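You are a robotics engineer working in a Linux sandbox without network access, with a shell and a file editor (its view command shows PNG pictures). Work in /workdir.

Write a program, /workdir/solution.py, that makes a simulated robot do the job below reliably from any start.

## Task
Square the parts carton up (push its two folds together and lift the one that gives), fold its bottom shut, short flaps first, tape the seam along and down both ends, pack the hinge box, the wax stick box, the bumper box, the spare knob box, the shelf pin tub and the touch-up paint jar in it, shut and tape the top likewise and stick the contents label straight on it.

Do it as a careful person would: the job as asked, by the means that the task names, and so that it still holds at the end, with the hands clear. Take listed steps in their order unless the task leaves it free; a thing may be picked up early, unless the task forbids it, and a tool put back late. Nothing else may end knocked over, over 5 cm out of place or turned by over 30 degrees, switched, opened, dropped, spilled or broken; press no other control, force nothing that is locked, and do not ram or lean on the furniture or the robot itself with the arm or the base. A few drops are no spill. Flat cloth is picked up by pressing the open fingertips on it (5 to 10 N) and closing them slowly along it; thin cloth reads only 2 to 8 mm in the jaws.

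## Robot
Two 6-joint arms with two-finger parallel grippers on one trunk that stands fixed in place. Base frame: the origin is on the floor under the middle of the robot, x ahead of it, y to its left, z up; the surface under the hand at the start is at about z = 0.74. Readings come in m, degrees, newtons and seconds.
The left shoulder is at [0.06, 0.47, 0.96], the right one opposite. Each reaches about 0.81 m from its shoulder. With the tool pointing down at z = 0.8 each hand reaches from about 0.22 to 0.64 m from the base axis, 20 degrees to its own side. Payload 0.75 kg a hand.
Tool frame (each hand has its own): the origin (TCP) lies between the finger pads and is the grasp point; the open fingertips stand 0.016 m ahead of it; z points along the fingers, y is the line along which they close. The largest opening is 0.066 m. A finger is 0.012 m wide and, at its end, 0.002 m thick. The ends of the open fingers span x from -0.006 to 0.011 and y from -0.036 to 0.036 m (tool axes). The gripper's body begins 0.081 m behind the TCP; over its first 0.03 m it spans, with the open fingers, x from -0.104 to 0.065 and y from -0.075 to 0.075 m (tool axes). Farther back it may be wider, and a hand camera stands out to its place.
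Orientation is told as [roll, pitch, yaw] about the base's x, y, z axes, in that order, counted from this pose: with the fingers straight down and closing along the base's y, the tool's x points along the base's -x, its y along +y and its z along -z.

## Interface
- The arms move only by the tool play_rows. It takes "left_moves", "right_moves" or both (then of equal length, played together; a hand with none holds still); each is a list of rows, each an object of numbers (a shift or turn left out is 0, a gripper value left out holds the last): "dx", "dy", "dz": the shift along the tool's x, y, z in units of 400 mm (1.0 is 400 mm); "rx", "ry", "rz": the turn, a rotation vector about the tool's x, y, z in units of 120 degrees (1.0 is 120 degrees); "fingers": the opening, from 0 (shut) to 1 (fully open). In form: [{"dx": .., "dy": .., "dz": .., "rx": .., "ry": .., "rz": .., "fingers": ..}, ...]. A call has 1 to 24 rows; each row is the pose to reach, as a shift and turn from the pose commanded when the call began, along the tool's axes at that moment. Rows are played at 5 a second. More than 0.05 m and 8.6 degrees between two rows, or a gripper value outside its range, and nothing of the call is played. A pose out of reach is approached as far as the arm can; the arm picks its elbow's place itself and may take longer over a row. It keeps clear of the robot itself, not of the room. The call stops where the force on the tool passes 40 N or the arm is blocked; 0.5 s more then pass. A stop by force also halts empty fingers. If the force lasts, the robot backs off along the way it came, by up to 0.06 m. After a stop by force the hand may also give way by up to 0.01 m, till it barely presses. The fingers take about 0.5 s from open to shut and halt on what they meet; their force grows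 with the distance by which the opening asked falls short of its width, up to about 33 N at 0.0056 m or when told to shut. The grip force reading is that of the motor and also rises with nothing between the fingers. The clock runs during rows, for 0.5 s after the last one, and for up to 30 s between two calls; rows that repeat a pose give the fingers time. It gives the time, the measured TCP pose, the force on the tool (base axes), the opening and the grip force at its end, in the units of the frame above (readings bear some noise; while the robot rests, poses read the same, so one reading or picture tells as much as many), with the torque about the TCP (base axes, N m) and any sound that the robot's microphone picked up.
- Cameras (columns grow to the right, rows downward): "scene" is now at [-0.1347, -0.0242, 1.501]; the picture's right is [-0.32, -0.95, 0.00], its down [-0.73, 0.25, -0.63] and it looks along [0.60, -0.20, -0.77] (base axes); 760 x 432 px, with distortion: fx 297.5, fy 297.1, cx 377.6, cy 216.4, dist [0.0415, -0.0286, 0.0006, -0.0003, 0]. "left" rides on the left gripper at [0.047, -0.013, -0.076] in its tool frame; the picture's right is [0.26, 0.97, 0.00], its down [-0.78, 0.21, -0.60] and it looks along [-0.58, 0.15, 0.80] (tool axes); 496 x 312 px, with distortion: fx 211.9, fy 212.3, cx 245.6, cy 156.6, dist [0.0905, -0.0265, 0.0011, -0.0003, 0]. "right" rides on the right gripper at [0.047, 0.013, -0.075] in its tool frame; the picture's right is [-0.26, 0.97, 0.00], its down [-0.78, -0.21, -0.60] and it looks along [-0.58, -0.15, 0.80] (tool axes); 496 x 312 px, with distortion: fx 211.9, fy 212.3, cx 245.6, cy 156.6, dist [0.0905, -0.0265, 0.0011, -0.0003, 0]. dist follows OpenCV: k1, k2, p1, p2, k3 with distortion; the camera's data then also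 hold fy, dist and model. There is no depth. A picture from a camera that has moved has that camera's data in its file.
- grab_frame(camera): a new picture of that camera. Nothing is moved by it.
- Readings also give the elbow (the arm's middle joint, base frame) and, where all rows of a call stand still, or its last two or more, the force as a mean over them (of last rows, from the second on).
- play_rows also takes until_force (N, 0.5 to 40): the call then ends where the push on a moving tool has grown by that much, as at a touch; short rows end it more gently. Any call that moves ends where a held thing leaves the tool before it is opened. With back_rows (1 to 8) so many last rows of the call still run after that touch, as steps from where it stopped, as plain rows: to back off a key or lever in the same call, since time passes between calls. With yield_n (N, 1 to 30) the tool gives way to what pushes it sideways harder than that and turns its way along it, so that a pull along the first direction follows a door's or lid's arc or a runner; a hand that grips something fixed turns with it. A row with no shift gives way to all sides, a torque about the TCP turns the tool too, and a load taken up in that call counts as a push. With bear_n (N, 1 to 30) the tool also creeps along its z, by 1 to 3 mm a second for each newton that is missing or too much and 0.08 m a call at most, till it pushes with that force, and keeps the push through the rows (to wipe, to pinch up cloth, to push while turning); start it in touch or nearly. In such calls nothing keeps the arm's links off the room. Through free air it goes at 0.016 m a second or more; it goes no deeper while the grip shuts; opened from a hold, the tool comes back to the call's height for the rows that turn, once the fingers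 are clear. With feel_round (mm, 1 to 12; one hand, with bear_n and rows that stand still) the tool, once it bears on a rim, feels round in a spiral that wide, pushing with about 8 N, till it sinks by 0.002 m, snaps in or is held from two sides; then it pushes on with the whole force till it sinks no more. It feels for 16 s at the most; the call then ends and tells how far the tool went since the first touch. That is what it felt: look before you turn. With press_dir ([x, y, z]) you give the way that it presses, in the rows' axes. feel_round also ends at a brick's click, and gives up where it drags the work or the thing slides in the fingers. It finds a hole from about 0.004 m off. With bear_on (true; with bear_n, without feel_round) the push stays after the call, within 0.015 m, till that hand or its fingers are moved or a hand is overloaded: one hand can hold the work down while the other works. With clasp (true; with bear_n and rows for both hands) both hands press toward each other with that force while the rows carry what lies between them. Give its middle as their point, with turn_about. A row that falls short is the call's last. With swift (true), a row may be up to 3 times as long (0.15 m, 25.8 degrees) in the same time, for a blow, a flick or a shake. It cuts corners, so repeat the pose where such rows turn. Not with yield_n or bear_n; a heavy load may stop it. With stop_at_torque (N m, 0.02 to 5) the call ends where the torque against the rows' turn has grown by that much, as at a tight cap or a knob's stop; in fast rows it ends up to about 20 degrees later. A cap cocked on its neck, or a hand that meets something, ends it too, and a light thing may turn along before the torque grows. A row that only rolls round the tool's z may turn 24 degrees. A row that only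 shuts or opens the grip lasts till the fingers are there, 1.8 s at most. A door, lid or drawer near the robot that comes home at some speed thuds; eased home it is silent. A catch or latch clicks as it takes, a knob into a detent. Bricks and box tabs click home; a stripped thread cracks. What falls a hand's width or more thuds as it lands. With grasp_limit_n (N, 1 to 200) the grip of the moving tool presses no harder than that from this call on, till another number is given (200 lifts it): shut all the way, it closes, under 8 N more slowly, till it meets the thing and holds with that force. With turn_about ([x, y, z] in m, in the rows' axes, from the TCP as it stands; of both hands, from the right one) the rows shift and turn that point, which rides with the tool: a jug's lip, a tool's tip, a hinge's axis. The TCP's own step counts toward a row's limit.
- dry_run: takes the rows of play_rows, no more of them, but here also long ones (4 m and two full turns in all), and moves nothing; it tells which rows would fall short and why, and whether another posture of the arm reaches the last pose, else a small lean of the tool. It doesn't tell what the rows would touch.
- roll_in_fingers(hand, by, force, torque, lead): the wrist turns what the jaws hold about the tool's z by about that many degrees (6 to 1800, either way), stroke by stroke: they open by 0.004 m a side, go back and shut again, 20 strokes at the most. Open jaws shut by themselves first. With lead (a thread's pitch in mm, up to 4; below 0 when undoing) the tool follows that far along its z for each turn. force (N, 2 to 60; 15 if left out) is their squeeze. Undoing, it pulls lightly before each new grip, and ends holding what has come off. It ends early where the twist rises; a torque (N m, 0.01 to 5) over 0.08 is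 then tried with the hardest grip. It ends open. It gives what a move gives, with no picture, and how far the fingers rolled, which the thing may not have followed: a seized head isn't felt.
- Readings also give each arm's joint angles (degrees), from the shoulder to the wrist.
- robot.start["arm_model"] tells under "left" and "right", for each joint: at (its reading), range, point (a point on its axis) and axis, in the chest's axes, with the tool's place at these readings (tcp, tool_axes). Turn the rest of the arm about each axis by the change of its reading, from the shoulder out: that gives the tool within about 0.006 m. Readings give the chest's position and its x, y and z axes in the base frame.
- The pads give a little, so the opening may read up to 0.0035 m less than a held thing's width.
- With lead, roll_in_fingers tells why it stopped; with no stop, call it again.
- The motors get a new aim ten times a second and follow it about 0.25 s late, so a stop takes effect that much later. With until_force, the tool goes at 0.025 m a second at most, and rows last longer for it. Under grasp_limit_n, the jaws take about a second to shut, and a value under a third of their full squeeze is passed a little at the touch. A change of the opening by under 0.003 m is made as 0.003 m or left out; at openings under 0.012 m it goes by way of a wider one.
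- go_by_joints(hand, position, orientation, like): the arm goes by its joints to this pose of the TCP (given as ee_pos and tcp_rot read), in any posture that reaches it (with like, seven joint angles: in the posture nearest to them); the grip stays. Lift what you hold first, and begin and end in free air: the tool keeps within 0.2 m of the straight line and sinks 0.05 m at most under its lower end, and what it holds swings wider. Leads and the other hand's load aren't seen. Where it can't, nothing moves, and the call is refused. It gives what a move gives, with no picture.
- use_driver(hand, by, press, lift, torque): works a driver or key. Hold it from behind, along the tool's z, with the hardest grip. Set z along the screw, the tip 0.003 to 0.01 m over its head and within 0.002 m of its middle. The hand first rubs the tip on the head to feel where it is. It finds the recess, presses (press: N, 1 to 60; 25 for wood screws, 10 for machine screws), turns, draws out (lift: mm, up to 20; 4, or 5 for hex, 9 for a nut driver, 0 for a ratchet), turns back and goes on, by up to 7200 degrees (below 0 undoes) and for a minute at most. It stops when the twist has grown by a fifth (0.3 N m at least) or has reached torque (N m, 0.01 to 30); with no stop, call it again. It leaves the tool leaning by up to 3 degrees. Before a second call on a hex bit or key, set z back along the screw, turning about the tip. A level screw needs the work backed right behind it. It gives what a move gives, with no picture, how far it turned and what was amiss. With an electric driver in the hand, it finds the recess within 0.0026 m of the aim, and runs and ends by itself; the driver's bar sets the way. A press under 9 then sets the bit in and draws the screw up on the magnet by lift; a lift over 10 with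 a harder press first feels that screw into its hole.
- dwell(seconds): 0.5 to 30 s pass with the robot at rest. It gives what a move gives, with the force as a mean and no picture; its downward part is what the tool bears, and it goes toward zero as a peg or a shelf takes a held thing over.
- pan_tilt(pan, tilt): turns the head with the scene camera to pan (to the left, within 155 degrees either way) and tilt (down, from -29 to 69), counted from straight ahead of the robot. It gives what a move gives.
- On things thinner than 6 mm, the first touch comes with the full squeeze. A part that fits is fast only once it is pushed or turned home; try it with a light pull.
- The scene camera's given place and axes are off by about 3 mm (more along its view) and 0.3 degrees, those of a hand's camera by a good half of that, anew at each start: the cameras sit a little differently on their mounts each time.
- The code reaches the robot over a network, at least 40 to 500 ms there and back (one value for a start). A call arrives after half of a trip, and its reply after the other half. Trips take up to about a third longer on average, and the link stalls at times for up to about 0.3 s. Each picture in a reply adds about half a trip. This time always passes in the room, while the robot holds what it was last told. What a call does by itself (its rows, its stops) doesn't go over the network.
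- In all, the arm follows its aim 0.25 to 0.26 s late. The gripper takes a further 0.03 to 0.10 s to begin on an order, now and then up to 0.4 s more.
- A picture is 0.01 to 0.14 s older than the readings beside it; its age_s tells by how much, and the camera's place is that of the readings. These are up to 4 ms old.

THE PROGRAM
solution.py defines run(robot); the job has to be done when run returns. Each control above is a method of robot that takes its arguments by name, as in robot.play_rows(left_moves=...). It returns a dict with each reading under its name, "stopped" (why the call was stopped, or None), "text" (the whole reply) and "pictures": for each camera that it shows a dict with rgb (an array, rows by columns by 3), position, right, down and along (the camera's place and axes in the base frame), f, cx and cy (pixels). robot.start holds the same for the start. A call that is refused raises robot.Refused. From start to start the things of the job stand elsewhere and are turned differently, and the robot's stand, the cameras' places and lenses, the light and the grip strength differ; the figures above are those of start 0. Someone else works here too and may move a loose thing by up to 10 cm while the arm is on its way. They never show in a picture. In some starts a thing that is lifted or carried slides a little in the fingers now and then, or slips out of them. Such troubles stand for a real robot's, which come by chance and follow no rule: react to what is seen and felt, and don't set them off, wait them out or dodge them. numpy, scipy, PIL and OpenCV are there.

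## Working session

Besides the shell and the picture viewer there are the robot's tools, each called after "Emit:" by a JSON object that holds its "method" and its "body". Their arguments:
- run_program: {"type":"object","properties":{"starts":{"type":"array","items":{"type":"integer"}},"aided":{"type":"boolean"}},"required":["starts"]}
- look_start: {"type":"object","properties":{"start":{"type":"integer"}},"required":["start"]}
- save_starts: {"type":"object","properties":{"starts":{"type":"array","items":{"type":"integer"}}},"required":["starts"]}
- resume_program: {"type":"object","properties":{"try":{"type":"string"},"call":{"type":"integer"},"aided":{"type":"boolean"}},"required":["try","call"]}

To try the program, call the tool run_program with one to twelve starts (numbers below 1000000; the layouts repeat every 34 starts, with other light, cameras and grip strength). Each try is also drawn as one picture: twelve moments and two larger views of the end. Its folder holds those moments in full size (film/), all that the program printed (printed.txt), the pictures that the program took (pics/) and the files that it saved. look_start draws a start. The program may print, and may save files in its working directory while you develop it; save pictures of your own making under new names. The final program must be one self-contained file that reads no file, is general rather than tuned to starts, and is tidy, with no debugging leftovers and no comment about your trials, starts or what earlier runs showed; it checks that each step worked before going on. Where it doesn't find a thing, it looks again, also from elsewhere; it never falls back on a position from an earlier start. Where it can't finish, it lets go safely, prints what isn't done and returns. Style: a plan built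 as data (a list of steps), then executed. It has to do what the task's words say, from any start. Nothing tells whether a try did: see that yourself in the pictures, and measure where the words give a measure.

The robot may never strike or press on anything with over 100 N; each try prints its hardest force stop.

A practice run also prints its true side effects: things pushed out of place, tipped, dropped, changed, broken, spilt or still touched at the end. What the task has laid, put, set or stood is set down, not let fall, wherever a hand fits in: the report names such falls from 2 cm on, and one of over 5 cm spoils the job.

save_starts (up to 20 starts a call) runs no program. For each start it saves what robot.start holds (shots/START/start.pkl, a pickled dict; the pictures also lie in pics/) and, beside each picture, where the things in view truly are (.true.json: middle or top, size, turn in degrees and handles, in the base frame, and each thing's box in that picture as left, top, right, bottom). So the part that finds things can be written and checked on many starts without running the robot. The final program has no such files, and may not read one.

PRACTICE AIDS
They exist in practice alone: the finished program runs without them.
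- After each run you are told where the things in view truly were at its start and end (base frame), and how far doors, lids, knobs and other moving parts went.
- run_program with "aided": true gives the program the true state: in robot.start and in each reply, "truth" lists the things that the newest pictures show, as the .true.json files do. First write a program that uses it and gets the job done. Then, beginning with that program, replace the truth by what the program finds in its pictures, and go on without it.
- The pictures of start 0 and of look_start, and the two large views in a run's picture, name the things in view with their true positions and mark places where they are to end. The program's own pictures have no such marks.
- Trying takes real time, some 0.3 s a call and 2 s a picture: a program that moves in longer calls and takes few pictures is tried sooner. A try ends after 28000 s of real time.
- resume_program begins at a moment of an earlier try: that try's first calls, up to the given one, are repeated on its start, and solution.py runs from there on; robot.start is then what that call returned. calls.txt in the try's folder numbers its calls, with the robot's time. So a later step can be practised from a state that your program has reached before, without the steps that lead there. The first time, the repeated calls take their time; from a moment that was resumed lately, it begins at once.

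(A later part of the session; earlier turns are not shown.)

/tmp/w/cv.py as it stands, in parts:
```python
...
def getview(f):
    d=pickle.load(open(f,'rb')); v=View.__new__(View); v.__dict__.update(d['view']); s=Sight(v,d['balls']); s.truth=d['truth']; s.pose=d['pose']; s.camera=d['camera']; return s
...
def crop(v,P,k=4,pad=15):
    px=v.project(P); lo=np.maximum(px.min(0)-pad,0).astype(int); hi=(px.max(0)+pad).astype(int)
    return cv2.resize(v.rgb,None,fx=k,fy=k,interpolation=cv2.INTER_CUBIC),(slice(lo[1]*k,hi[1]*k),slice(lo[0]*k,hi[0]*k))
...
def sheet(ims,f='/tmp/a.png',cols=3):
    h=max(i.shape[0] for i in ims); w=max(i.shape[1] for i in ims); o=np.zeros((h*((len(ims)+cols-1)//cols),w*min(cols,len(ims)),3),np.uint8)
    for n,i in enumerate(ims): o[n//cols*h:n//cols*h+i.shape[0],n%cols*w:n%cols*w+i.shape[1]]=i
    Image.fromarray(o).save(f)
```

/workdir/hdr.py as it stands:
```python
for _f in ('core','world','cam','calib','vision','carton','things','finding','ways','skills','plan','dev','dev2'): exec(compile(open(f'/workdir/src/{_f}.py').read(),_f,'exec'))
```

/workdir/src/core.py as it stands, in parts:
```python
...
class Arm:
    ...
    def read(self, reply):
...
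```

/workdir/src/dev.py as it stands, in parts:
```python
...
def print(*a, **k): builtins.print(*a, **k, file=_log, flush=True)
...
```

```bash
cd /workdir && for s in 085_start4 085_start10 084_start2 085_start13 085_start16; do echo "#### $s"; sed -n '/^== 17/,/^== 18/p' runs/$s/log.txt | cut -c1-230 | tail -12; done; sed -n '/^== 16/,/^== 17/p' runs/085_start4/log.txt | tail -7| cut -c1-200; sed -n '/^== 18/,/^== 19/p' runs/085_start4/log.txt | tail -7| cut -c1-200; grep -n "^59[0-7]" runs/085_start4/calls.txt | cut -c1-400
```

```text
#### 085_start4
  width 0.0384
#583 see carton at [ 0.361 -0.034] -84.8 sh 2 fl [ 2. -0.] err [-1. -3. -0.] -0.2 sh 2.0 true 0 [0.98]
#586 see carton at [ 0.363 -0.034] -84.2 sh 2 fl [2. 1.] err [ 1. -3. -0.] 0.4 sh 2.2 true 0 0 1 [0.97]
#592 above l p[ 0.41  -0.077  0.842] e[ 8. -3. 22.] dq[ 0.3 -1.6 -0.5  1.  -0.1  0.5] F[-2. 13. 30.] o0.0384
   >> 593 ['stopped in row 3 (left hand): the force on the tool passed its limit at 41 N (the readings are from after the stop); the commanded pose is now the mea']
#593 low l p[ 0.414 -0.079  0.844] e[-0. -0.  0.] dq[0. 0. 0. 0. 0. 0.] F[-4.  6.  1.] o0.0384
   >> 595 ['stopped in row 3 (left hand): the force on the tool passed its limit at 46 N (the readings are from after the stop); the commanded pose is now the mea']
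#595 at l p[ 0.415 -0.079  0.842] e[ 0. -0. -0.] dq[0. 0. 0. 0. 0. 0.] F[-4.  6.  4.] o0.0384
#601 see shelf pin tub [-17.  23.] 0 [0.   0.27]
   IN shelf pin tub du26 da15 yaw72 tilt0 [ 7. 41.]
KEEP 17 pack the shelf pin tub time 1362.8 n 601
== 18 pack the spare knob box t=1363 real 1175
#### 085_start10
#594 pick l p[0.455 0.313 0.76 ] e[-2. -1.  1.] dq[-0.3 -0.2  0.1 -0.1  0.3  0.3] F[ 2. -3. -1.] o0.0607
  width 0.0386
#597 see carton at [ 0.364 -0.003] -77.9 sh 2 fl [ 2. -1.] err [-1. -2. -0.] 0.5 sh 2.4 true 0 [0.91]
#600 see carton at [ 0.365 -0.003] -77.4 sh 2 fl [2. 0.] err [ 1. -2. -0.] 0.8 sh 2.6 true 0 0 1 [0.9]
   >> 606 ['stopped in row 3 (left hand): the force on the tool passed its limit at 44 N (the readings are from after the stop); the commanded pose is now the mea']
#606 above l p[ 0.416 -0.042  0.843] e[ 0. -0.  0.] dq[0. 0. 0. 0. 0. 0.] F[-3.  2.  2.] o0.0383
#609 low l p[ 0.409 -0.039  0.779] e[ 0. -0. -1.] dq[-0.   0.1 -0.   0.2 -0.1 -0.1] F[-3.  4. -2.] o0.0383
#610 at l p[ 0.406 -0.026  0.772] e[ 1. -2.  2.] dq[ 0.  -0.  -0.3 -0.2 -0.1  0.3] F[-6. 10.  0.] o0.0383
#616 see shelf pin tub [-3.  5.] 0 TILT 9 [0.8  0.78]
   IN shelf pin tub du1 da-2 yaw50 tilt9 [ 2. 45.]
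KEEP 17 pack the shelf pin tub time 1375.2 n 616
== 18 pack the spare knob box t=1375 real 1186
#### 084_start2
#615 pick l p[0.357 0.546 0.759] e[-1. -0. -1.] dq[-0.1  0.   0.2  0.2 -0.3 -0.5] F[-1. -0. -0.] o0.061
  width 0.0383
#618 see carton at [ 0.339 -0.035] -77.9 sh 2 fl [ 1. -0.] err [ 1. -2. -0.] 0.6 sh 2.5 true 0 0 1 [0.99]
#621 see carton at [ 0.341 -0.034] -77.7 sh 2 fl [1. 2.] err [ 3. -2. -0.] 0.8 sh 2.5 true 0 0 0 1 [0.9]
   >> 628 ['stopped in row 3 (left hand): the force on the tool passed its limit at 44 N (the readings are from after the stop); the commanded pose is now the mea']
#628 above l p[ 0.393 -0.074  0.844] e[-0.  0. -0.] dq[0. 0. 0. 0. 0. 0.] F[-1.  1.  2.] o0.0383
#631 low l p[ 0.385 -0.071  0.781] e[0. 0. 1.] dq[-0.1 -0.  -0.1  0.3  0.3 -0. ] F[-6. 14.  0.] o0.0383
#632 at l p[ 0.382 -0.056  0.772] e[ 1. -1.  2.] dq[-0.  -0.1 -0.2  0.4 -0.1  0. ] F[-5. 10.  0.] o0.0383
#638 see shelf pin tub [-2.  2.] 0 TILT 9 [0.6  0.54]
   IN shelf pin tub du-0 da-2 yaw87 tilt9 [ 3. 43.]
KEEP 17 pack the shelf pin tub time 1161.6 n 638
== 18 pack the spare knob box t=1162 real 802
#### 085_start13
#560 see shelf pin tub [-0.  0.] 0 [0.59 0.97]
#564 pick l p[0.336 0.502 0.759] e[-1.  2. -1.] dq[ 0.6  0.2 -0.2  1.6  0.4 -1.2] F[ 2.  2. -2.] o0.0609
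  width 0.0384
#567 see carton at [ 0.363 -0.005] -77.8 sh 2 fl [ 2. -0.] err [-1. -4. -0.] 0.2 sh 2.3 true 0 0 1 [0.99]
#570 see carton at [ 0.365 -0.005] -77.8 sh 1 fl [1. 1.] err [ 0. -4. -0.] 0.1 sh 2.2 true 0 0 0 1 [0.99]
#574 above l p[ 0.406 -0.04   0.821] e[-1.  1.  1.] dq[-0.  -0.4  0.6 -0.  -0.2  0.2] F[-6. 11. -2.] o0.0384
#575 low l p[ 0.407 -0.04   0.779] e[-0.  1. -1.] dq[ 0.  -0.1  0.4  0.  -0.5  0. ] F[-0. -1. -1.] o0.0384
#576 at l p[ 0.405 -0.026  0.772] e[ 1. -1.  2.] dq[ 0.1 -0.  -0.3 -0.3  0.1  0.5] F[-5.  8. -0.] o0.0384
#582 see shelf pin tub [-4.  0.] 0 TILT 10 [0.65 0.83]
   IN shelf pin tub du1 da-1 yaw42 tilt10 [ 2. 46.]
KEEP 17 pack the shelf pin tub time 1292.4 n 582
== 18 pack the spare knob box t=1292 real 1126
#### 085_start16
#560 see shelf pin tub [-2. -1.] 0 [0.48 0.89]
#563 pick l p[0.339 0.313 0.759] e[-0. -1. -0.] dq[-0.1  0.  -0.  -0.1 -0.1  0.3] F[ 4. -4. -3.] o0.0611
  width 0.0387
#566 see carton at [ 0.361 -0.005] -78.6 sh 2 fl [ 2. -0.] err [-3. -4. -0.] 0.3 sh 2.4 true 0 1 [0.99]
#569 see carton at [ 0.363 -0.005] -78.3 sh 2 fl [2. 2.] err [-0. -4. -0.] 0.4 sh 2.4 true 0 0 1 1 [0.99]
#573 above l p[ 0.405 -0.042  0.819] e[-1.  0. -1.] dq[-0.   0.1 -0.1 -0.1  0.3 -0.1] F[-7. 10. -1.] o0.0387
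#574 low l p[ 0.406 -0.042  0.779] e[ 0.  0. -1.] dq[ 0.   0.2 -0.3  0.   0.3 -0.2] F[ 2. -3. -0.] o0.0387
#575 at l p[ 0.403 -0.026  0.771] e[1. 0. 1.] dq[ 0.1 -0.1  0.  -0.2 -0.1  0.2] F[-3.  6.  0.] o0.0387
#581 see shelf pin tub [-5.  2.] 0 TILT 8 [0.7  0.77]
   IN shelf pin tub du-2 da-2 yaw-34 tilt8 [ 2. 44.]
KEEP 17 pack the shelf pin tub time 1093.4 n 581
== 18 pack the spare knob box t=1093 real 1031
#565 above l p[ 0.394 -0.01   0.826] e[ 1. -1. -0.] dq[ 0.1  0.2 -0.3 -0.1 -0.1  0. ] F[ 5. -8.  0.] o0.0384
#566 low l p[ 0.393 -0.008  0.786] e[ 0.  1. -1.] dq[ 0.   0.1 -0.  -0.1  0.2  0.2] F[-4.  5.  0.] o0.0384
#567 at l p[ 0.394 -0.01   0.777] e[ 1. -1.  1.] dq[ 0.1  0.  -0.2  0.  -0.1 -0.3] F[-2.  4.  0.] o0.0384
#573 see touch-up paint jar [ 3. -2.] 0 [0.55 0.78]
   IN touch-up paint jar du2 da-5 yaw89 tilt0 [ 4. 46.]
KEEP 16 pack the touch-up paint jar time 1301.3 n 573
== 17 pack the shelf pin tub t=1301 real 1136
#624 above l p[ 0.332 -0.039  0.866] e[ 0. -2.  0.] dq[-0.1  0.5 -1.  -0.1  0.5 -0.3] F[ 7. -9.  1.] o0.0412
#627 low l p[ 0.33  -0.036  0.819] e[-2.  1. -6.] dq[-0.   0.6  0.1 -0.1  0.1  0.1] F[ 5. -6. -4.] o0.0412
#628 at l p[ 0.33  -0.038  0.818] e[-1. -0.  2.] dq[-0.  -0.4  0.4 -0.3 -0.1  0.3] F[-7. 10. -1.] o0.0412
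#634 see spare knob box [-2.  1.] 0 [0.97 0.98]
   IN spare knob box du-3 da4 yaw1 tilt3 [44. 86.]
KEEP 18 pack the spare knob box time 1428.7 n 634
== 19 fold the top shut, short flaps first t=1429 real 1212
590:590 1338.6 s play_rows
591:591 1340.1 s play_rows
592:592 1341.7 s play_rows
593:593 1343.2 s play_rows
594:594 1347.3 s play_rows
595:595 1348.8 s play_rows
596:596 1350.7 s play_rows
597:597 1353.1 s play_rows
```

```bash
cd /workdir && sed -n '/^== 19/,$p' runs/085_start4/log.txt | cut -c1-170 | head -64
```

```text
== 19 fold the top shut, short flaps first t=1429 real 1212
#635 see carton at [ 0.364 -0.033] -85.8 sh 1 fl [ 1. -1.] err [ 2. -2. -0.] -1.5 sh 1.1 true 0 0 0 -1 [0.99]
  best 0.0171 1
  goal [ 0.39  -0.125  0.792] -64
#636 see carton at [ 0.364 -0.033] -85.8 sh 1 fl [ 2. -1.] err [ 2. -2. -0.] -1.5 sh 1.0 true 0 0 0 -1 [0.98]
#643 see carton at [ 0.363 -0.033] -85.0 sh 1 fl [ 1. -1.] err [ 1. -2. -0.] -0.7 sh 1.6 true 0 0 [0.99]
#650  l p[0.353 0.107 0.816] e[ 3. -1.  3.] dq[ 0.1 -0.3 -0.2 -0.2  0.2 -0.1] F[-4. 16. -1.] o0.0
#650  r p[ 0.375 -0.172  0.821] e[-0.  1.  0.] dq[ 0.2 -0.1 -0.1 -0.1 -0.2  0.2] F[  1. -16.  -3.] o0.056
#650  C[0.449, -0.025, 0.792] y-85 t90 lb=90 rb=90 lw=90 rw=90 
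   box c[ 0.361 -0.033  0.82 ] u[ 0.09 -1.    0.01] a[0.   0.01 1.  ] th90 n7 res1.8
#652  l p[0.332 0.003 0.847] e[5. 0. 1.] dq[ 0.4 -0.  -0.4 -0.   0.3  0.1] F[-8. 18. -1.] o0.0
#652  r p[ 0.45  -0.252  0.854] e[-1. -0.  0.] dq[ 0.  -0.2  0.4 -0.1 -0.1 -0.3] F[  2. -15.  -1.] o0.056
   box c[ 0.391 -0.125  0.825] u[ 0.44 -0.9   0.01] a[-0.01  0.01  1.  ] th90 n8 res2.6
#656 see carton at [ 0.393 -0.126] -63.5 sh 1 fl [ 0. -1.] err [ 1. -1. -0.] 0.7 sh 1.3 true 0 0 [0.99]
#657 see carton at [ 0.393 -0.126] -63.5 sh 1 fl [ 0. -1.] err [ 1. -1. -0.] 0.7 sh 1.5 true 0 0 [0.99]
#666 see carton at [ 0.393 -0.126] -63.2 sh 1 fl [ 0. -1.] err [ 1. -1. -0.] 1.0 sh 1.7 true 0 0 0 -1 [0.99]
#669  l p[ 0.347 -0.037  0.916] e[-0.  0.  2.] dq[-0.2 -0.2  0.   0.6  0.1 -0.8] F[-4.  7. -0.] o0.0
#669  r p[ 0.439 -0.217  0.913] e[ 0. -1. -1.] dq[-0.1  0.1  0.1 -0.  -0.  -0.2] F[-0. -5. -0.] o0.0
#669  C[0.47, -0.088, 0.792] y-64 t90 rb=90 rt=27 lt=28 rw=90 lw=90 
#670  l p[ 0.36  -0.065  0.875] e[ 0. -1.  6.] dq[-0.1 -0.5  0.   0.2 -0.2 -0.3] F[-2.  3.  2.] o0.0
#670  r p[ 0.424 -0.185  0.871] e[-2.  4.  2.] dq[ 0.4 -0.  -0.2  0.4  0.4 -0. ] F[-1.  0.  2.] o0.0
#670  C[0.47, -0.088, 0.792] y-64 t90 rb=90 rt=78 lt=73 rw=90 lw=90 
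#671  l p[ 0.351 -0.045  0.823] e[ 1. -1.  5.] dq[-0.1 -0.5  0.1  0.2 -0.2 -0.3] F[ 2. -3.  2.] o0.0
#671  r p[ 0.432 -0.199  0.825] e[-3.  9.  7.] dq[ 0.8 -0.5 -0.2  1.2  0.5  0.1] F[-3.  6.  4.] o0.0
#671  C[0.47, -0.088, 0.792] y-64 t90 rb=90 lb=90 fb=90 rt=132 lt=138 lw=90 rw=90 
#672  C[0.47, -0.088, 0.792] y-64 t90 lb=90 rb=90 fb=90 rt=132 lt=138 lw=90 rw=90 
#675 see carton at [ 0.393 -0.126] -63.7 sh 1 fl [85. -1.] err [ 1. -0. -0.] 0.6 sh 1.1 true 84 80 0 -1 [0.99]
#676 see carton at [ 0.393 -0.126] -63.7 sh 1 fl [85. -1.] err [ 1. -0. -0.] 0.6 sh 1.0 true 84 80 0 -1 [0.99]
#684 see carton at [ 0.393 -0.127] -63.8 sh 0 fl [85. -1.] err [ 1. -1. -0.] 0.4 sh 0.7 true 84 80 0 -1 [0.99]
#687  l p[ 0.442 -0.027  0.915] e[20. 14.  2.] dq[ 2.  -0.3  0.1  0.8  0.7 -0.5] F[ 8. 11.  3.] o0.0
#687  r p[ 0.293 -0.104  0.911] e[-14.   2.  -5.] dq[ 1.6 -0.2  0.7  1.7  0.1 -0.5] F[-21. -10.   2.] o0.0
#687  C[0.477, -0.086, 0.792] y-67 t90 bb=90 bt=14 ft=16 lt=84 rt=80 lw=90 
Trouble: the long flaps jam
#695 see carton at [ 0.393 -0.122] -64.4 sh 1 fl [85.  2.] [0.99]
#696 see carton at [ 0.393 -0.122] -64.3 sh 1 fl [84.  2.] [0.99]
#697 see carton at [ 0.393 -0.122] -64.3 sh 1 fl [85.  2.] [0.99]
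#700 see carton at [ 0.393 -0.122] -64.4 sh 1 fl [85.  1.] err [ 0. -1. -0.] 0.5 sh 1.2 true 84 80 1 3 [1.]
#703  l p[ 0.348 -0.033  0.912] e[-1. -1. -2.] dq[-0.2  0.2 -0.   0.2 -0.  -0.6] F[-6.  9. -2.] o0.0
#703  r p[ 0.433 -0.207  0.914] e[-4.  5. -0.] dq[ 0.6  0.2 -0.1  0.4  0.3 -0. ] F[0. 0. 1.] o0.0
#703  C[0.471, -0.084, 0.792] y-65 t90 lb=90 rt=80 lt=84 ft=3 lw=90 rw=90 
#704  l p[ 0.359 -0.059  0.864] e[-3.  1. -5.] dq[-0.2  0.3  0.3 -0.3  0.1  0.1] F[ 0. -1.  1.] o0.0
#704  r p[ 0.422 -0.185  0.866] e[-2. -0. -3.] dq[ 0.1  0.2  0.2  0.1 -0.  -0.3] F[5. 2. 2.] o0.0
#704  C[0.471, -0.084, 0.792] y-65 t90 lb=90 rt=83 lt=84 ft=3 lw=90 rw=90 
#705  l p[ 0.353 -0.041  0.821] e[ 0. -2.  3.] dq[-0.1 -0.1 -0.4 -0.1  0.3 -0.4] F[ 5. -9.  4.] o0.0
#705  r p[ 0.428 -0.196  0.825] e[-5.  9.  7.] dq[ 0.9 -0.7  0.2  1.3  0.4 -0.2] F[-5.  6.  6.] o0.0
#705  C[0.472, -0.084, 0.792] y-65 t90 lb=90 rb=90 rt=132 lt=139 lw=90 rw=90 
#706  C[0.472, -0.084, 0.792] y-65 t90 lb=90 rb=90 rt=132 lt=139 lw=90 rw=90 
#709 see carton at [ 0.394 -0.122] -64.9 sh 0 fl [85.  2.] err [ 1. -0. -0.] 0.1 sh 0.5 true 85 80 1 3 [0.99]
#710 see carton at [ 0.393 -0.122] -64.7 sh -0 fl [84.  2.] err [ 0. -1. -0.] 0.3 sh 0.3 true 85 80 1 3 [1.]
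#719 see carton at [ 0.392 -0.123] -64.7 sh 0 fl [84.  2.] err [-1. -2. -0.] 0.3 sh 0.5 true 85 80 1 3 [1.]
#722  l p[ 0.442 -0.023  0.917] e[20. 13.  4.] dq[ 2.  -0.5  0.1  0.6  0.8 -0.3] F[15.  5.  5.] o0.0
#722  r p[ 0.294 -0.099  0.911] e[-14.   3.  -4.] dq[ 1.6 -0.   0.5  1.3  0.3 -0.5] F[-21. -13.   1.] o0.0
#722  C[0.478, -0.083, 0.792] y-67 t90 bb=90 bt=14 ft=16 lt=85 rt=80 lw=90 
Trouble: the long flaps jam
#730 see carton at [ 0.393 -0.118] -65.0 sh 0 fl [84.  2.] [0.99]
#731 see carton at [ 0.393 -0.118] -65.0 sh 1 fl [84.  2.] [0.99]
#732 see carton at [ 0.393 -0.117] -64.7 sh 1 fl [84.  2.] [0.99]
#735 see carton at [ 0.393 -0.117] -65.2 sh 1 fl [85.  2.] err [-1. -1. -0.] 0.4 sh 1.1 true 84 80 1 4 [0.99]
#737  l p[ 0.35  -0.029  0.913] e[-1. -2. -1.] dq[-0.2  0.3 -0.3 -0.1  0.  -0.2] F[ 1. -3.  2.] o0.0
#737  r p[ 0.432 -0.203  0.914] e[-4.  5. -0.] dq[ 0.7  0.1  0.1  0.2  0.1 -0.1] F[5. 2. 1.] o0.0
#737  C[0.473, -0.08, 0.792] y-66 t90 rb=90 rt=80 lt=84 ft=4 rw=90 lw=90 
#738  l p[ 0.36  -0.052  0.863] e[-3.  2. -6.] dq[-0.2  0.2  0.6  0.1 -0.1 -0.5] F[ 1. -2. -0.] o0.0
#738  r p[ 0.421 -0.181  0.867] e[-2.  0. -2.] dq[ 0.2  0.2 -0.  -0.4  0.3  0. ] F[-2. -0.  0.] o0.0
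#738  C[0.473, -0.08, 0.792] y-66 t90 lb=90 lt=85 rt=82 ft=4 lw=90 rw=90 
```

```bash
cd /workdir && sed -n '/^== 8/,$p' runs/085_start5/log.txt | cut -c1-170 | head -40; ls runs/085_start5 runs/085_start5/film
```

```text
== 8 square the carton up t=435 real 501
  best 0.0076 243
  goal [ 0.402 -0.35   0.74 ] -72
#208 see flat carton at [ 0.422 -0.369] -98.1 [0.47 0.99]
#209 see flat carton at [ 0.422 -0.369] -98.1 [0.47 0.99]
#211 see flat carton at [ 0.422 -0.37 ] -98.1 err [-1. -3.] [0.46 0.99]
#215 see flat carton at [ 0.422 -0.37 ] -98.2 [0.41 0.95]
#216 see flat carton at [ 0.422 -0.369] -98.2 [0.41 0.95]
#218 see flat carton at [ 0.422 -0.369] -98.1 err [-1. -3.] [0.46 0.97]
#222 see flat carton at [ 0.422 -0.369] -98.2 [0.42 0.96]
#223 see flat carton at [ 0.422 -0.369] -98.2 [0.41 0.95]
#225 see flat carton at [ 0.422 -0.37 ] -98.1 err [-1. -3.] [0.46 0.98]
#229 see flat carton at [ 0.422 -0.37 ] -98.2 [0.41 0.95]
#230 see flat carton at [ 0.422 -0.369] -98.2 [0.42 0.96]
#232 see flat carton at [ 0.422 -0.37 ] -98.1 err [-1. -3.] [0.46 0.98]
#236 see flat carton at [ 0.422 -0.37 ] -98.2 [0.41 0.95]
#237 see flat carton at [ 0.422 -0.37 ] -98.2 [0.42 0.96]
#239 see flat carton at [ 0.422 -0.37 ] -98.1 err [-1. -3.] [0.46 0.98]
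#243 see flat carton at [ 0.422 -0.369] -98.2 [0.41 0.96]
Trouble: the flat carton does not slide to its place
#248 see hinge box [ 2. -2.] 5 [0.82 0.92]
#248 see wax stick box [-0. -3.] -0 [0.55 0.83]
#248 see bumper box [ 3. -0.] -1 [0.63 0.68]
#248 see spare knob box [3. 0.] -5 [0.86 0.83]
#248 see shelf pin tub [ 1. -2.] 0 [0.78 0.98]
#248 see touch-up paint jar [-2. -3.] 0 [0.57 0.92]
  best 0.0076 243
  goal [ 0.402 -0.35   0.74 ] -72
#251 see flat carton at [ 0.422 -0.369] -98.1 [0.48 0.99]
#252 see flat carton at [ 0.422 -0.369] -98.1 [0.48 0.99]
#254 see flat carton at [ 0.422 -0.369] -98.1 err [-2. -3.] [0.47 0.96]
#258 see flat carton at [ 0.421 -0.369] -98.2 err [-1. -3.] [0.42 0.96]
#259 see flat carton at [ 0.422 -0.369] -98.2 err [-1. -3.] [0.41 0.95]
#261 see flat carton at [ 0.422 -0.369] -98.0 err [-2. -3.] [0.47 0.98]
#265 see flat carton at [ 0.421 -0.369] -98.2 err [-1. -3.] [0.41 0.95]
#266 see flat carton at [ 0.421 -0.369] -98.2 err [-1. -3.] [0.42 0.96]
#268 see flat carton at [ 0.422 -0.369] -98.1 err [-2. -3.] [0.47 0.99]
#272 see flat carton at [ 0.421 -0.369] -98.2 err [-1. -3.] [0.42 0.95]
#273 see flat carton at [ 0.421 -0.369] -98.1 err [-1. -3.] [0.42 0.95]
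#275 see flat carton at [ 0.422 -0.369] -98.1 err [-2. -3.] [0.46 0.96]
runs/085_start5:
calls.txt
film
film.png
log.txt
pics
printed.txt
solution.py
views

runs/085_start5/film:
00_0s.png
01_212s.png
02_469s.png
03_622s.png
04_682s.png
05_740s.png
06_782s.png
07_824s.png
08_848s.png
09_889s.png
10_912s.png
11_944s.png
```

```bash
cd /workdir && sed -n '/^== 6/,$p' runs/085_start7/log.txt | cut -c1-170 | head -30; echo ....; sed -n '/^== 4/,/^== 5/p' runs/085_start0/log.txt | cut -c1-170 | head -30; echo ...; sed -n '/^== 1 /,/^== 2/p' runs/085_start14/log.txt | cut -c1-170 | head -30;  sed -n '/^== 4/,$p' runs/085_start14/log.txt | cut -c1-170 | head -20
```

```text
== 6 set the items aside t=272 real 363
  grip right 0.0067 0 [0. 0. 0.] [ 0.36 -0.04  0.74] 0
#161 see touch-up paint jar [  19. -583.] 0 [0.14 0.82]
#164 pick r p[ 0.473 -0.58   0.766] e[-1.  2. -1.] dq[ 0.1 -0.1  0.4  0.2 -0.1  0.1] F[-3.  0. -0.] o0.0609
  width 0.0217
Trouble: the fingers missed the touch-up paint jar
#169 see hinge box [2. 1.] 4 [0.91 0.93]
#169 see wax stick box [  51. -598.] -83 [0.59 0.75]
#169 see bumper box [3. 6.] 4 [0.44 0.61]
#169 see spare knob box [1. 2.] 8 [0.83 0.87]
#169 see shelf pin tub [2. 1.] 0 [0.68 0.97]
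#169 see touch-up paint jar [  16. -575.] 0 [0.54 0.83]
  grip right 0.0067 0 [0. 0. 0.] [ 0.36 -0.04  0.74] 0
#177 see touch-up paint jar [  63. -681.] 0 [0.13 0.83]
#180 pick r p[ 0.474 -0.58   0.767] e[-1.  2. -0.] dq[ 0.1 -0.1  0.2  0.3  0.  -0.1] F[-1.  1. -1.] o0.0605
  width 0.0217
Trouble: the fingers missed the touch-up paint jar
#185 see hinge box [2. 1.] 4 [0.9  0.91]
#185 see wax stick box [  49. -599.] -83 [0.55 0.76]
#185 see bumper box [2. 5.] 4 [0.43 0.61]
#185 see spare knob box [1. 2.] 10 [0.82 0.86]
#185 see shelf pin tub [2. 2.] 0 [0.68 0.96]
#185 see touch-up paint jar [-0. -1.] 0 [0.41 0.82]
  grip right 0.0067 0 [0. 0. 0.] [ 0.36 -0.04  0.74] 0
#195 see touch-up paint jar [  24. -581.] 0 [0.13 0.84]
#197 pick r p[ 0.472 -0.58   0.766] e[-2.  2. -1.] dq[ 0.  -0.   0.4  0.3 -0.1 -0. ] F[ 0.  0. -0.] o0.0609
  width 0.0217
Trouble: the fingers missed the touch-up paint jar
#202 see hinge box [2. 1.] 4 [0.91 0.91]
#202 see wax stick box [  50. -598.] -83 [0.59 0.75]
....
== 4 set the items aside t=211 real 308
  grip left 0.0135 -40 [  0. -15.   0.] [0.4   0.405 0.74 ] 0
#116 see touch-up paint jar [-2.  1.] 0 [0.39 0.9 ]
#119 pick l p[0.412 0.02  0.768] e[0. 0. 1.] dq[-0.  -0.1  0.1  0.2  0.   0. ] F[-4.  6.  0.] o0.0611
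  width 0.0
Trouble: the fingers missed the touch-up paint jar
#124 see hinge box [3. 2.] 4 [0.9  0.95]
#124 see wax stick box [ 4. -0.] -4 [0.71 0.71]
#124 see bumper box [2. 3.] -0 [0.68 0.7 ]
#124 see spare knob box [ 1. -0.] 1 [0.78 0.79]
#124 see shelf pin tub [2. 1.] 0 [0.8  0.95]
#124 see touch-up paint jar [-0.  1.] 0 [0.67 0.  ]
  grip left 0.014 0 [0. 0. 0.] [0.4   0.405 0.74 ] 0
#128 see touch-up paint jar [-1. -0.] 0 [0.65 0.86]
#131 pick l p[0.456 0.094 0.767] e[-0. -1. -0.] dq[-0.1  0.2 -0.4  0.   0.3 -0.1] F[-7.  7.  0.] o0.0611
  width 0.0389
#141 see wax stick box [ 4. -0.] -4 [0.7  0.71]
#141 see spare knob box [ 0. -1.] 1 [0.78 0.79]
#141 see shelf pin tub [2. 1.] 0 [0.79 0.95]
KEEP 4 set the items aside time 266.5 n 141
== 5 set the items aside t=266 real 374
...
== 1 find the things t=112 real 76
#67 see label [-2.  1.] -0 [0.74 1.  ]
#67 see hinge box [2. 2.] 3 [ 0.91 -1.  ]
#67 see wax stick box [2. 1.] -1 [ 0.69 -1.  ]
#67 see bumper box [4. 2.] -1 [ 0.62 -1.  ]
#67 see spare knob box [2. 1.] -3 [ 0.81 -1.  ]
#67 see shelf pin tub [2. 3.] 0 [ 0.76 -1.  ]
#67 see touch-up paint jar [1. 2.] 0 [ 0.22 -1.  ]
#70 see tape gun  [0.83 0.98]
#73 see flat carton at [ 0.428 -0.385] -94.8 [0.5 1. ]
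Trouble: cannot find the touch-up paint jar
#76 see hinge box [2. 2.] 3 [0.91 0.91]
#76 see wax stick box [3. 1.] -1 [0.68 0.74]
#76 see bumper box [4. 2.] -1 [0.62 0.67]
#76 see spare knob box [2. 1.] -3 [0.81 0.82]
#76 see shelf pin tub [2. 3.] 0 [0.76 0.97]
#85 see label [-2.  1.] -0 [0.74 1.  ]
#85 see hinge box [2. 2.] 3 [0.92 0.91]
#85 see wax stick box [2. 1.] -1 [0.68 0.73]
#85 see bumper box [3. 2.] -1 [0.61 0.66]
#85 see spare knob box [2. 1.] -3 [0.81 0.82]
#85 see shelf pin tub [3. 3.] 0 [0.76 0.97]
#85 see touch-up paint jar [1. 2.] 0 [ 0.22 -1.  ]
#88 see tape gun  [0.83 1.  ]
#91 see flat carton at [ 0.428 -0.385] -94.8 [0.51 1.  ]
Trouble: cannot find the touch-up paint jar
#94 see hinge box [2. 2.] 3 [0.92 0.91]
#94 see wax stick box [2. 1.] -1 [0.68 0.73]
#94 see bumper box [3. 2.] -2 [0.62 0.66]
#94 see spare knob box [2. 1.] -3 [0.81 0.82]
== 4 set the items aside t=332 real 542
Trouble: the left hand finds no grip on the touch-up paint jar
#173 see hinge box [2. 2.] 4 [0.91 0.91]
#173 see wax stick box [2. 1.] -1 [0.68 0.73]
#173 see bumper box [3. 4.] -0 [0.66 0.7 ]
#173 see spare knob box [2. 1.] -3 [0.81 0.81]
#173 see shelf pin tub [1. 0.] 0 [0.95 0.95]
#173 see touch-up paint jar [1. 2.] 0 [0.25 0.72]
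Trouble: the left hand finds no grip on the touch-up paint jar
#180 see hinge box [2. 2.] 3 [0.91 0.91]
#180 see wax stick box [3. 1.] -1 [0.67 0.72]
#180 see bumper box [3. 4.] -0 [0.67 0.7 ]
#180 see spare knob box [2. 1.] -3 [0.81 0.82]
#180 see shelf pin tub [1. 1.] 0 [0.95 0.95]
#180 see touch-up paint jar [1. 2.] 0 [0.23 0.71]
Trouble: the left hand finds no grip on the touch-up paint jar
#187 see hinge box [2. 2.] 3 [0.91 0.91]
#187 see wax stick box [3. 1.] -1 [0.64 0.71]
#187 see bumper box [4. 4.] -1 [0.65 0.69]
#187 see spare knob box [2. 1.] -3 [0.81 0.82]
```

```bash
cd /workdir && cat /tmp/w/cv.py; cat /tmp/w/j.py; cat src/vision.py; cat src/cam.py | head -90
```

```text
exec(open('/tmp/w/j.py').read())
from PIL import Image
def draw(im,v,P,edges,c=(255,0,255),k=1):
    for a,b in edges:
        px=v.project(np.linspace(P[a],P[b],8))
        if (px>-500).all(): cv2.polylines(im,[(((px+.5)*k-.5)*16).astype(np.int32)],False,c,1,cv2.LINE_AA,4)
class G: pass
def getview(f):
    d=pickle.load(open(f,'rb')); v=View.__new__(View); v.__dict__.update(d['view']); s=Sight(v,d['balls']); s.truth=d['truth']; s.pose=d['pose']; s.camera=d['camera']; return s
def truecarton(v):
    g=G(); g.fresh=T=v.truth; c,u,a,m,th=box_truth(g,False)
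    stance=LYING if abs(a[2])<.5 else ON_FLAPS if c[2]>.84 else UPRIGHT; end='top' if stance==UPRIGHT else 'bottom'
    fl=[np.mean([T[n]['now'] for n in (f'{s} {end} flap' for s in ss) if n in T] or [84]) for ss in (('left','right'),('front','back'))]
    K=Carton(c,azimuth(u),stance,fl); return Carton(c,azimuth(u),stance,fl,(90-th)*np.sign(np.cross(K.up,u)@m))
def crop(v,P,k=4,pad=15):
    px=v.project(P); lo=np.maximum(px.min(0)-pad,0).astype(int); hi=(px.max(0)+pad).astype(int)
    return cv2.resize(v.rgb,None,fx=k,fy=k,interpolation=cv2.INTER_CUBIC),(slice(lo[1]*k,hi[1]*k),slice(lo[0]*k,hi[0]*k))
def dots(im,v,K,k,c):
    w,at,n=edge_points(v,K.points(),K.edges(),K.blocks())
    for p in at: cv2.circle(im,tuple((((p+.5)*k-.5)*16).astype(int).tolist()),16,c,-1,cv2.LINE_AA,4)
def sheet(ims,f='/tmp/a.png',cols=3):
    h=max(i.shape[0] for i in ims); w=max(i.shape[1] for i in ims); o=np.zeros((h*((len(ims)+cols-1)//cols),w*min(cols,len(ims)),3),np.uint8)
    for n,i in enumerate(ims): o[n//cols*h:n//cols*h+i.shape[0],n%cols*w:n%cols*w+i.shape[1]]=i
    Image.fromarray(o).save(f)
"""offline job from a kept state: exec, then g=load(start,time)"""
import os,sys
src=open('/workdir/mock.py').read().split("os.makedirs('/tmp/mock'")[0]; exec(src)
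os.makedirs('/tmp/mock',exist_ok=True);os.chdir('/tmp/mock')
exec(open('/workdir/hdr.py').read()); import builtins; dprint=print; print=builtins.print
def load(n,t):
    os.environ['START']=str(n); return job(Mock(n,str(t)))
def kept(run,n,step):
    return load(n,[l for l in open('/workdir/cache/index.txt') if l.startswith(f'{run}_start{n} ') and l.split()[7]==str(step)][-1].split()[4])


# ---------------------------------------------------------------- fitting shapes to pictures

# A tint is the least of some sums of a pixel's redness, blueness and lightness, counted from those of the bench, and one.
TINTS = {"blue": [(0, 2.0, 0, -0.4)], "green": [(-1.7, 0, 0, 0), (-1.7, -1.7, 0, 0)], "yellow": [(0, -1.8, 0, 0), (-2.7, -1.8, 0, 0)],
         "orange": [(3.3, 0, 0, -0.1)], "red": [(1.1, 1.1, 0, -0.15), (2.0, 0, 0, -0.3)], "grey": [(0, 4.5, 0, 0), (0, -4.5, 0, 3.0)],
         "dark": [(0, 4.5, -0.9, -0.3), (0, -4.5, 0, 3.0)],
         "white": [(0, 4.5, 0, 0), (0, -4.5, 0, 3.0), (0, 0, 1.0, 0.7)], "wood": [(4, 0, 0, 1.3), (-4, 0, 0, 1.4), (0, 4, 0, 1.6), (0, -6, 0, 1.4)]}


class Sight(View):
    """A view that knows its colours and where the arms stand in its way."""

    def __init__(self, view, balls):
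        self.__dict__.update(view.__dict__)
        self.balls, self.maps = balls, {}
        logs = np.log(cv2.GaussianBlur(self.rgb.astype(np.float32), (0, 0), 0.6) + 8)
        red, blue, light = logs[..., 0] - logs[..., 1], logs[..., 2] - logs[..., 1], logs.mean(2)
        wood = (np.abs(red - 0.24) < 0.16) & (np.abs(blue + 0.42) < 0.18) & (light > 4.4)
        usual = (0.215, -0.39, 4.95)
        self.red, self.blue, self.light = (m - (np.median(m[wood]) if wood.mean() > 0.05 else u) for m, u in zip((red, blue, light), usual))

    def tint(self, name):
        """How much each pixel has of a colour, from 0 to 1."""
        if name not in self.maps:
            sums = [a * self.red + b * self.blue + c * self.light + d for a, b, c, d in TINTS[name]]
            self.maps[name] = np.clip(np.min(sums, 0), 0, 1).astype(np.float32)
        return self.maps[name]

    def sees(self, points, blocks=()):
        """Which points lie in the picture, with neither an arm nor one of the blocks before them."""
        rays = points - self.p
        far = np.linalg.norm(rays, axis=1)
        rays = rays / far[:, None]
        centres, radii = self.balls[0] - self.p, self.balls[1] + 0.003
        along = rays @ centres.T
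        hidden = ((centres ** 2).sum(1) - along ** 2 < radii ** 2) & (along > 0) & (along < far[:, None])
        seen = self.shows(self.project(points), 3) & ~hidden[:, np.linalg.norm(centres, axis=1) > radii + 0.004].any(1)
        for centre, R, half in blocks:
            ends = (np.stack([-half, half])[:, None] - (self.p - centre) @ R) / (rays @ R + 1e-12)
            enter, leave = ends.min(0).max(1), ends.max(0).min(1)
            seen &= ~((enter < leave) & (enter > 0) & (enter < far - 0.012))
        return seen


def corners(b):
    return b[0] + (np.array([(x, y, z) for x in (-1, 1) for y in (-1, 1) for z in (-1, 1)]) * b[2]) @ b[1].T


def ring(centre, radius, axes=np.eye(3)):
    return centre + radius * np.array([heading(a) for a in range(0, 360, 20)]) @ axes.T


def outline(view, points, first=0):
    """The edges round a convex part, as pairs of indices counted from first."""
    hull = first + cv2.convexHull(view.project(points).astype(np.float32), returnPoints=False)[:, 0]
    return list(zip(hull, np.roll(hull, -1)))


def edge_points(view, points, edges, blocks=(), spacing=4.0):
    """Visible places along the edges: their weights on the points, their pixels and the edges' normals there."""
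    pixels, rows, directions = view.project(points), [], []
    for a, b in edges:
        n = int(np.clip(np.linalg.norm(pixels[a] - pixels[b]) / spacing, 1, 24))
        weights = np.zeros((n, len(points)))
        weights[:, b] = (np.arange(n) + 0.5) / n
        weights[:, a] = 1 - weights[:, b]
        rows.append(weights)
        directions += [points[b] - points[a]] * n
    weights = np.vstack(rows)
    seen = view.sees(weights @ points, blocks)
    places = weights[seen] @ points
    at = view.project(places)
    along = view.project(places + 0.01 * np.array(directions)[seen]) - at
    return weights[seen], at, along[:, ::-1] * [1, -1] / (np.linalg.norm(along, axis=1)[:, None] + 1e-9)


def edge_strength(view, tint, at, normals, offsets):
    """How much like an edge the picture is at offsets (half a pixel apart) along the normals.

    For a tint that is its fall toward the outside, for "line" a dark line, for "any" a step or line in the brightness."""
    wide = np.r_[offsets[0] - np.arange(4, 0, -1) / 2, offsets, offsets[-1] + np.arange(1, 5) / 2]
    across = at[:, None] + wide[:, None] * normals[:, None]
    image, along = view.tint(tint) if tint in TINTS else view.light, normals[:, None, ::-1] * [1, -1]
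    profile = np.mean([view.sample(image, across + k * along) for k in ((-1, 0, 1) if tint in TINTS else (-2, -1, 0, 1, 2))], 0)
    step = profile[:, 2:-6] - profile[:, 6:-2]
    if tint in TINTS:
        return np.maximum(step, 0)
    line = (profile[:, :-8] + profile[:, 8:]) / 2 - profile[:, 4:-4]
    return 4 * np.tanh((np.hypot(step, line) if tint == "any" else 1.5 * np.maximum(line, 0)) / 0.6)


def fit_shape(shape, edges, x, spread, views, reaches, blocks=lambda x: ()):
    """Parameters near x for which the points shape(x) fit the pictures, and the share of their edges that is found there.

    edges(view, points) gives pairs of a tint and its edges; reaches are the ever shorter distances searched, in metres."""
    x, first = np.array(x, float), np.array(x, float)

    def misfit(x, found):
        points = shape(x)
        return np.concatenate([((view.project(weights @ points) - at) * normals).sum(1) for view, weights, at, normals in found] + [np.zeros(0)])

    for reach in reaches:
        points, found, looked = shape(x), [], 0
        for view in views:
            span = np.ceil(2 * max(1.5, reach * view.f[0] / np.linalg.norm(points.mean(0) - view.p))) / 2
            offsets = np.arange(-span, span + 0.1, 0.5)
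            for tint, pairs in edges(view, points):
                weights, at, normals = edge_points(view, points, pairs, blocks(x))
                looked += len(at)
                if len(at):
                    strength = edge_strength(view, tint, at, normals, offsets)
                    best = (strength * np.exp(-0.7 * (offsets / span) ** 2)).argmax(1)
                    near = strength ** 4 * (np.abs(offsets - offsets[best, None]) < 1.6)
                    good = strength[np.arange(len(at)), best] > 0.17
                    shift = (near @ offsets) / (near.sum(1) + 1e-12)
                    found.append((view, weights[good], (at + shift[:, None] * normals)[good], normals[good]))
        for _ in range(4):
            off = misfit(x, found)
            slopes = np.column_stack([(misfit(x + 0.02 * step, found) - off) / 0.02 for step in np.diag(spread)])
            weighted = slopes.T / (1 + (off / max(0.7, span / 4)) ** 2)
            x -= spread * np.linalg.solve(weighted @ slopes + np.eye(len(x)), weighted @ off + (x - first) / spread)
    return x, float((np.abs(misfit(x, found)) < 1.3).sum() / max(looked, 12))


def in_and_around(view, points):
    """Pixels within the outline of the points, and in a band round it."""
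    hull = cv2.convexHull(view.project(points).astype(np.float32))[:, 0]
    middle, rim = hull.mean(0), np.vstack([hull + k * (np.roll(hull, 1, 0) - hull) for k in (0, 0.33, 0.67)])
    return [middle + np.array(k)[:, None, None] * (rim - middle) for k in ((0.3, 0.55, 0.7, 0.82), (1.3, 1.5))]


def match(top, xs, ys, plus, minus, yaws):
    """Place, yaw and score at which a top view is highest at the points plus and lowest at the points minus."""
    step, best = xs[1] - xs[0], []
    points = np.vstack([plus, minus])
    weights = np.r_[np.full(len(plus), 1 / len(plus)), np.full(len(minus), -1 / len(minus))]
    half = int(np.linalg.norm(points[:, :2], axis=1).max() / step) + 2
    for yaw in yaws:
        template = np.zeros((2 * half + 1,) * 2, np.float32)
        np.add.at(template, tuple(np.round((points @ rot(Z, yaw).T)[:, :2] / step).astype(int).T + half), weights)
        score = cv2.filter2D(top, -1, template, borderType=cv2.BORDER_CONSTANT)
        i, j = np.unravel_index(score.argmax(), score.shape)
        best.append((float(score[i, j]), xs[i], ys[j], yaw))
    return vec(*max(best)[1:]), max(best)[0]


def grid(low, high, step):
    return np.arange(low[0], high[0], step), np.arange(low[1], high[1], step)


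def border(size, count=16):
    """Points round a level rectangle."""
    ends = corners(block(np.zeros(3), (*size, 0)))[[0, 2, 6, 4]]
    return np.vstack([np.linspace(a, b, count, endpoint=False) for a, b in zip(ends, np.roll(ends, 1, 0))])


def peaks(image, count, apart):
    """Indices of the highest places of an image."""
    rows, columns = np.nonzero((image == ndimage.maximum_filter(image, apart)) & (image > 0.08))
    return sorted(zip(rows, columns), key=lambda at: -image[at])[:count]


# ---------------------------------------------------------------- cameras

class View:
    """A picture with its camera model."""

    def __init__(self, picture):
        self.rgb = np.ascontiguousarray(picture["rgb"])
        self.height, self.width = self.rgb.shape[:2]
        self.p = np.array(picture["position"], float)
        u, _, vt = np.linalg.svd(np.column_stack([picture["right"], picture["down"], picture["along"]]))
        self.R = u @ vt
        self.f = vec(picture["f"], picture.get("fy", picture["f"]))
        self.centre = vec(picture["cx"], picture["cy"])
        self.dist = np.array(picture.get("dist", np.zeros(5)), float)

    def carry(self, old, new):
        """Move the camera with its hand from one tool pose to another."""
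        R = new[1] @ old[1].T
        self.p, self.R = new[0] + R @ (self.p - old[0]), R @ self.R

    def adjusted(self, fix):
        """The camera pose after a small shift (mm) and turn (degrees) on its mount."""
        return self.p + self.R @ fix[:3] / 1000, self.R @ turned(fix[3:])

    def _distort(self, x, y):
        k1, k2, p1, p2, k3 = self.dist
        r = np.minimum(x * x + y * y, 2.6)
        g = 1 + r * (k1 + r * (k2 + r * k3))
        return np.stack([x * g + 2 * p1 * x * y + p2 * (r + 2 * x * x),
                         y * g + p1 * (r + 2 * y * y) + 2 * p2 * x * y], -1)

    def project(self, points):
        c = (np.asarray(points, float) - self.p) @ self.R
        depth = np.maximum(c[..., 2], 1e-3)
        x, y = np.clip(c[..., 0] / depth, -4, 4), np.clip(c[..., 1] / depth, -4, 4)
        return np.where(c[..., 2:] > 0.01, self._distort(x, y) * self.f + self.centre, -1000.0)

    def local_rays(self, pixels):
        wanted = (np.asarray(pixels, float) - self.centre) / self.f
        n = wanted.copy()
        for _ in range(10):
            n = n + wanted - self._distort(n[..., 0], n[..., 1])
        return np.concatenate([n, np.ones_like(n[..., :1])], -1)

    def rays(self, pixels):
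        return self.local_rays(pixels) @ self.R.T

    def on_plane(self, pixels, z):
        d = self.rays(pixels)
        return self.p + d * ((z - self.p[2]) / d[..., 2:])

    def shows(self, pixels, margin=2):
        return np.all((pixels > margin) & (pixels < vec(self.width, self.height) - 1 - margin), -1)

    def sample(self, image, pixels):
        shape = pixels.shape[:-1]
        grid = np.clip(pixels, -10, 3000).astype(np.float32).reshape(shape[0], -1, 2)
        return cv2.remap(image, grid[..., 0], grid[..., 1], cv2.INTER_LINEAR).reshape(shape + image.shape[2:])

    def top_view(self, image, xs, ys, z=TABLE):
        """The image laid on a level plane; rows follow xs, columns ys."""
        x, y = np.meshgrid(xs, ys, indexing="ij")
        return self.sample(image, self.project(np.stack([x, y, np.full_like(x, z)], -1)))


# ---------------------------------------------------------------- calibration on the taped rectangle

MARK = vec(0.328, 0.438)


def blueness(view):
    rgb = view.rgb.astype(np.float32) + 6
    return cv2.GaussianBlur(np.log(rgb[..., 2] / rgb[..., 0]), (0, 0), 0.6)


def find_mark(view):
    """Middle of the blue rectangle on the bench, from a picture that shows most of it."""
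    xs, ys = np.arange(0.0, 0.95, 0.003), np.arange(-0.9, 0.25, 0.003)
    top = view.top_view(blueness(view), xs, ys)
    half = np.round(MARK / 0.006).astype(int)
    template = np.zeros(2 * half + 1, np.float32)
    template[[0, -1], :] = template[:, [0, -1]] = 1
    ridges = [np.clip(np.minimum(top - np.roll(top, 6, axis), top - np.roll(top, -6, axis)), 0, 0.8) for axis in (0, 1)]
    score = cv2.filter2D(np.maximum(*ridges), -1, template / template.sum())
    i, j = np.unravel_index(score.argmax(), score.shape)
    if score[i, j] < 0.15:
        raise Trouble("the marked work place is not in view")
    return vec(xs[i], ys[j])
```

```bash
cd /workdir && cat > /tmp/w/t20.py <<'E'
exec(open('/tmp/w/cv.py').read())
import glob
ims=[]
for run,n in (('085',14),('085',7),('085',9),('085',11),('085',15),('085',5)):
    fs=sorted(glob.glob(f'/workdir/runs/{run}_start{n}/views/*s.pkl'))
    v=getview(fs[4]); 
    P=np.array([vec(x,y,TABLE) for x in (.27,.68) for y in (-.2,.32)])
    im,sl=crop(v,P,3,5); ims.append(im[sl]); print(fs[4])
sheet(ims,cols=2)
E
python3 /tmp/w/t20.py; python3 -c "
from PIL import Image; print(Image.open('/tmp/a.png').size)"
```

```text
/workdir/runs/085_start14/views/0064s.pkl
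/workdir/runs/085_start7/views/0064s.pkl
/workdir/runs/085_start9/views/0064s.pkl
/workdir/runs/085_start11/views/0064s.pkl
/workdir/runs/085_start15/views/0064s.pkl
/workdir/runs/085_start5/views/0064s.pkl
(1212, 1251)
```

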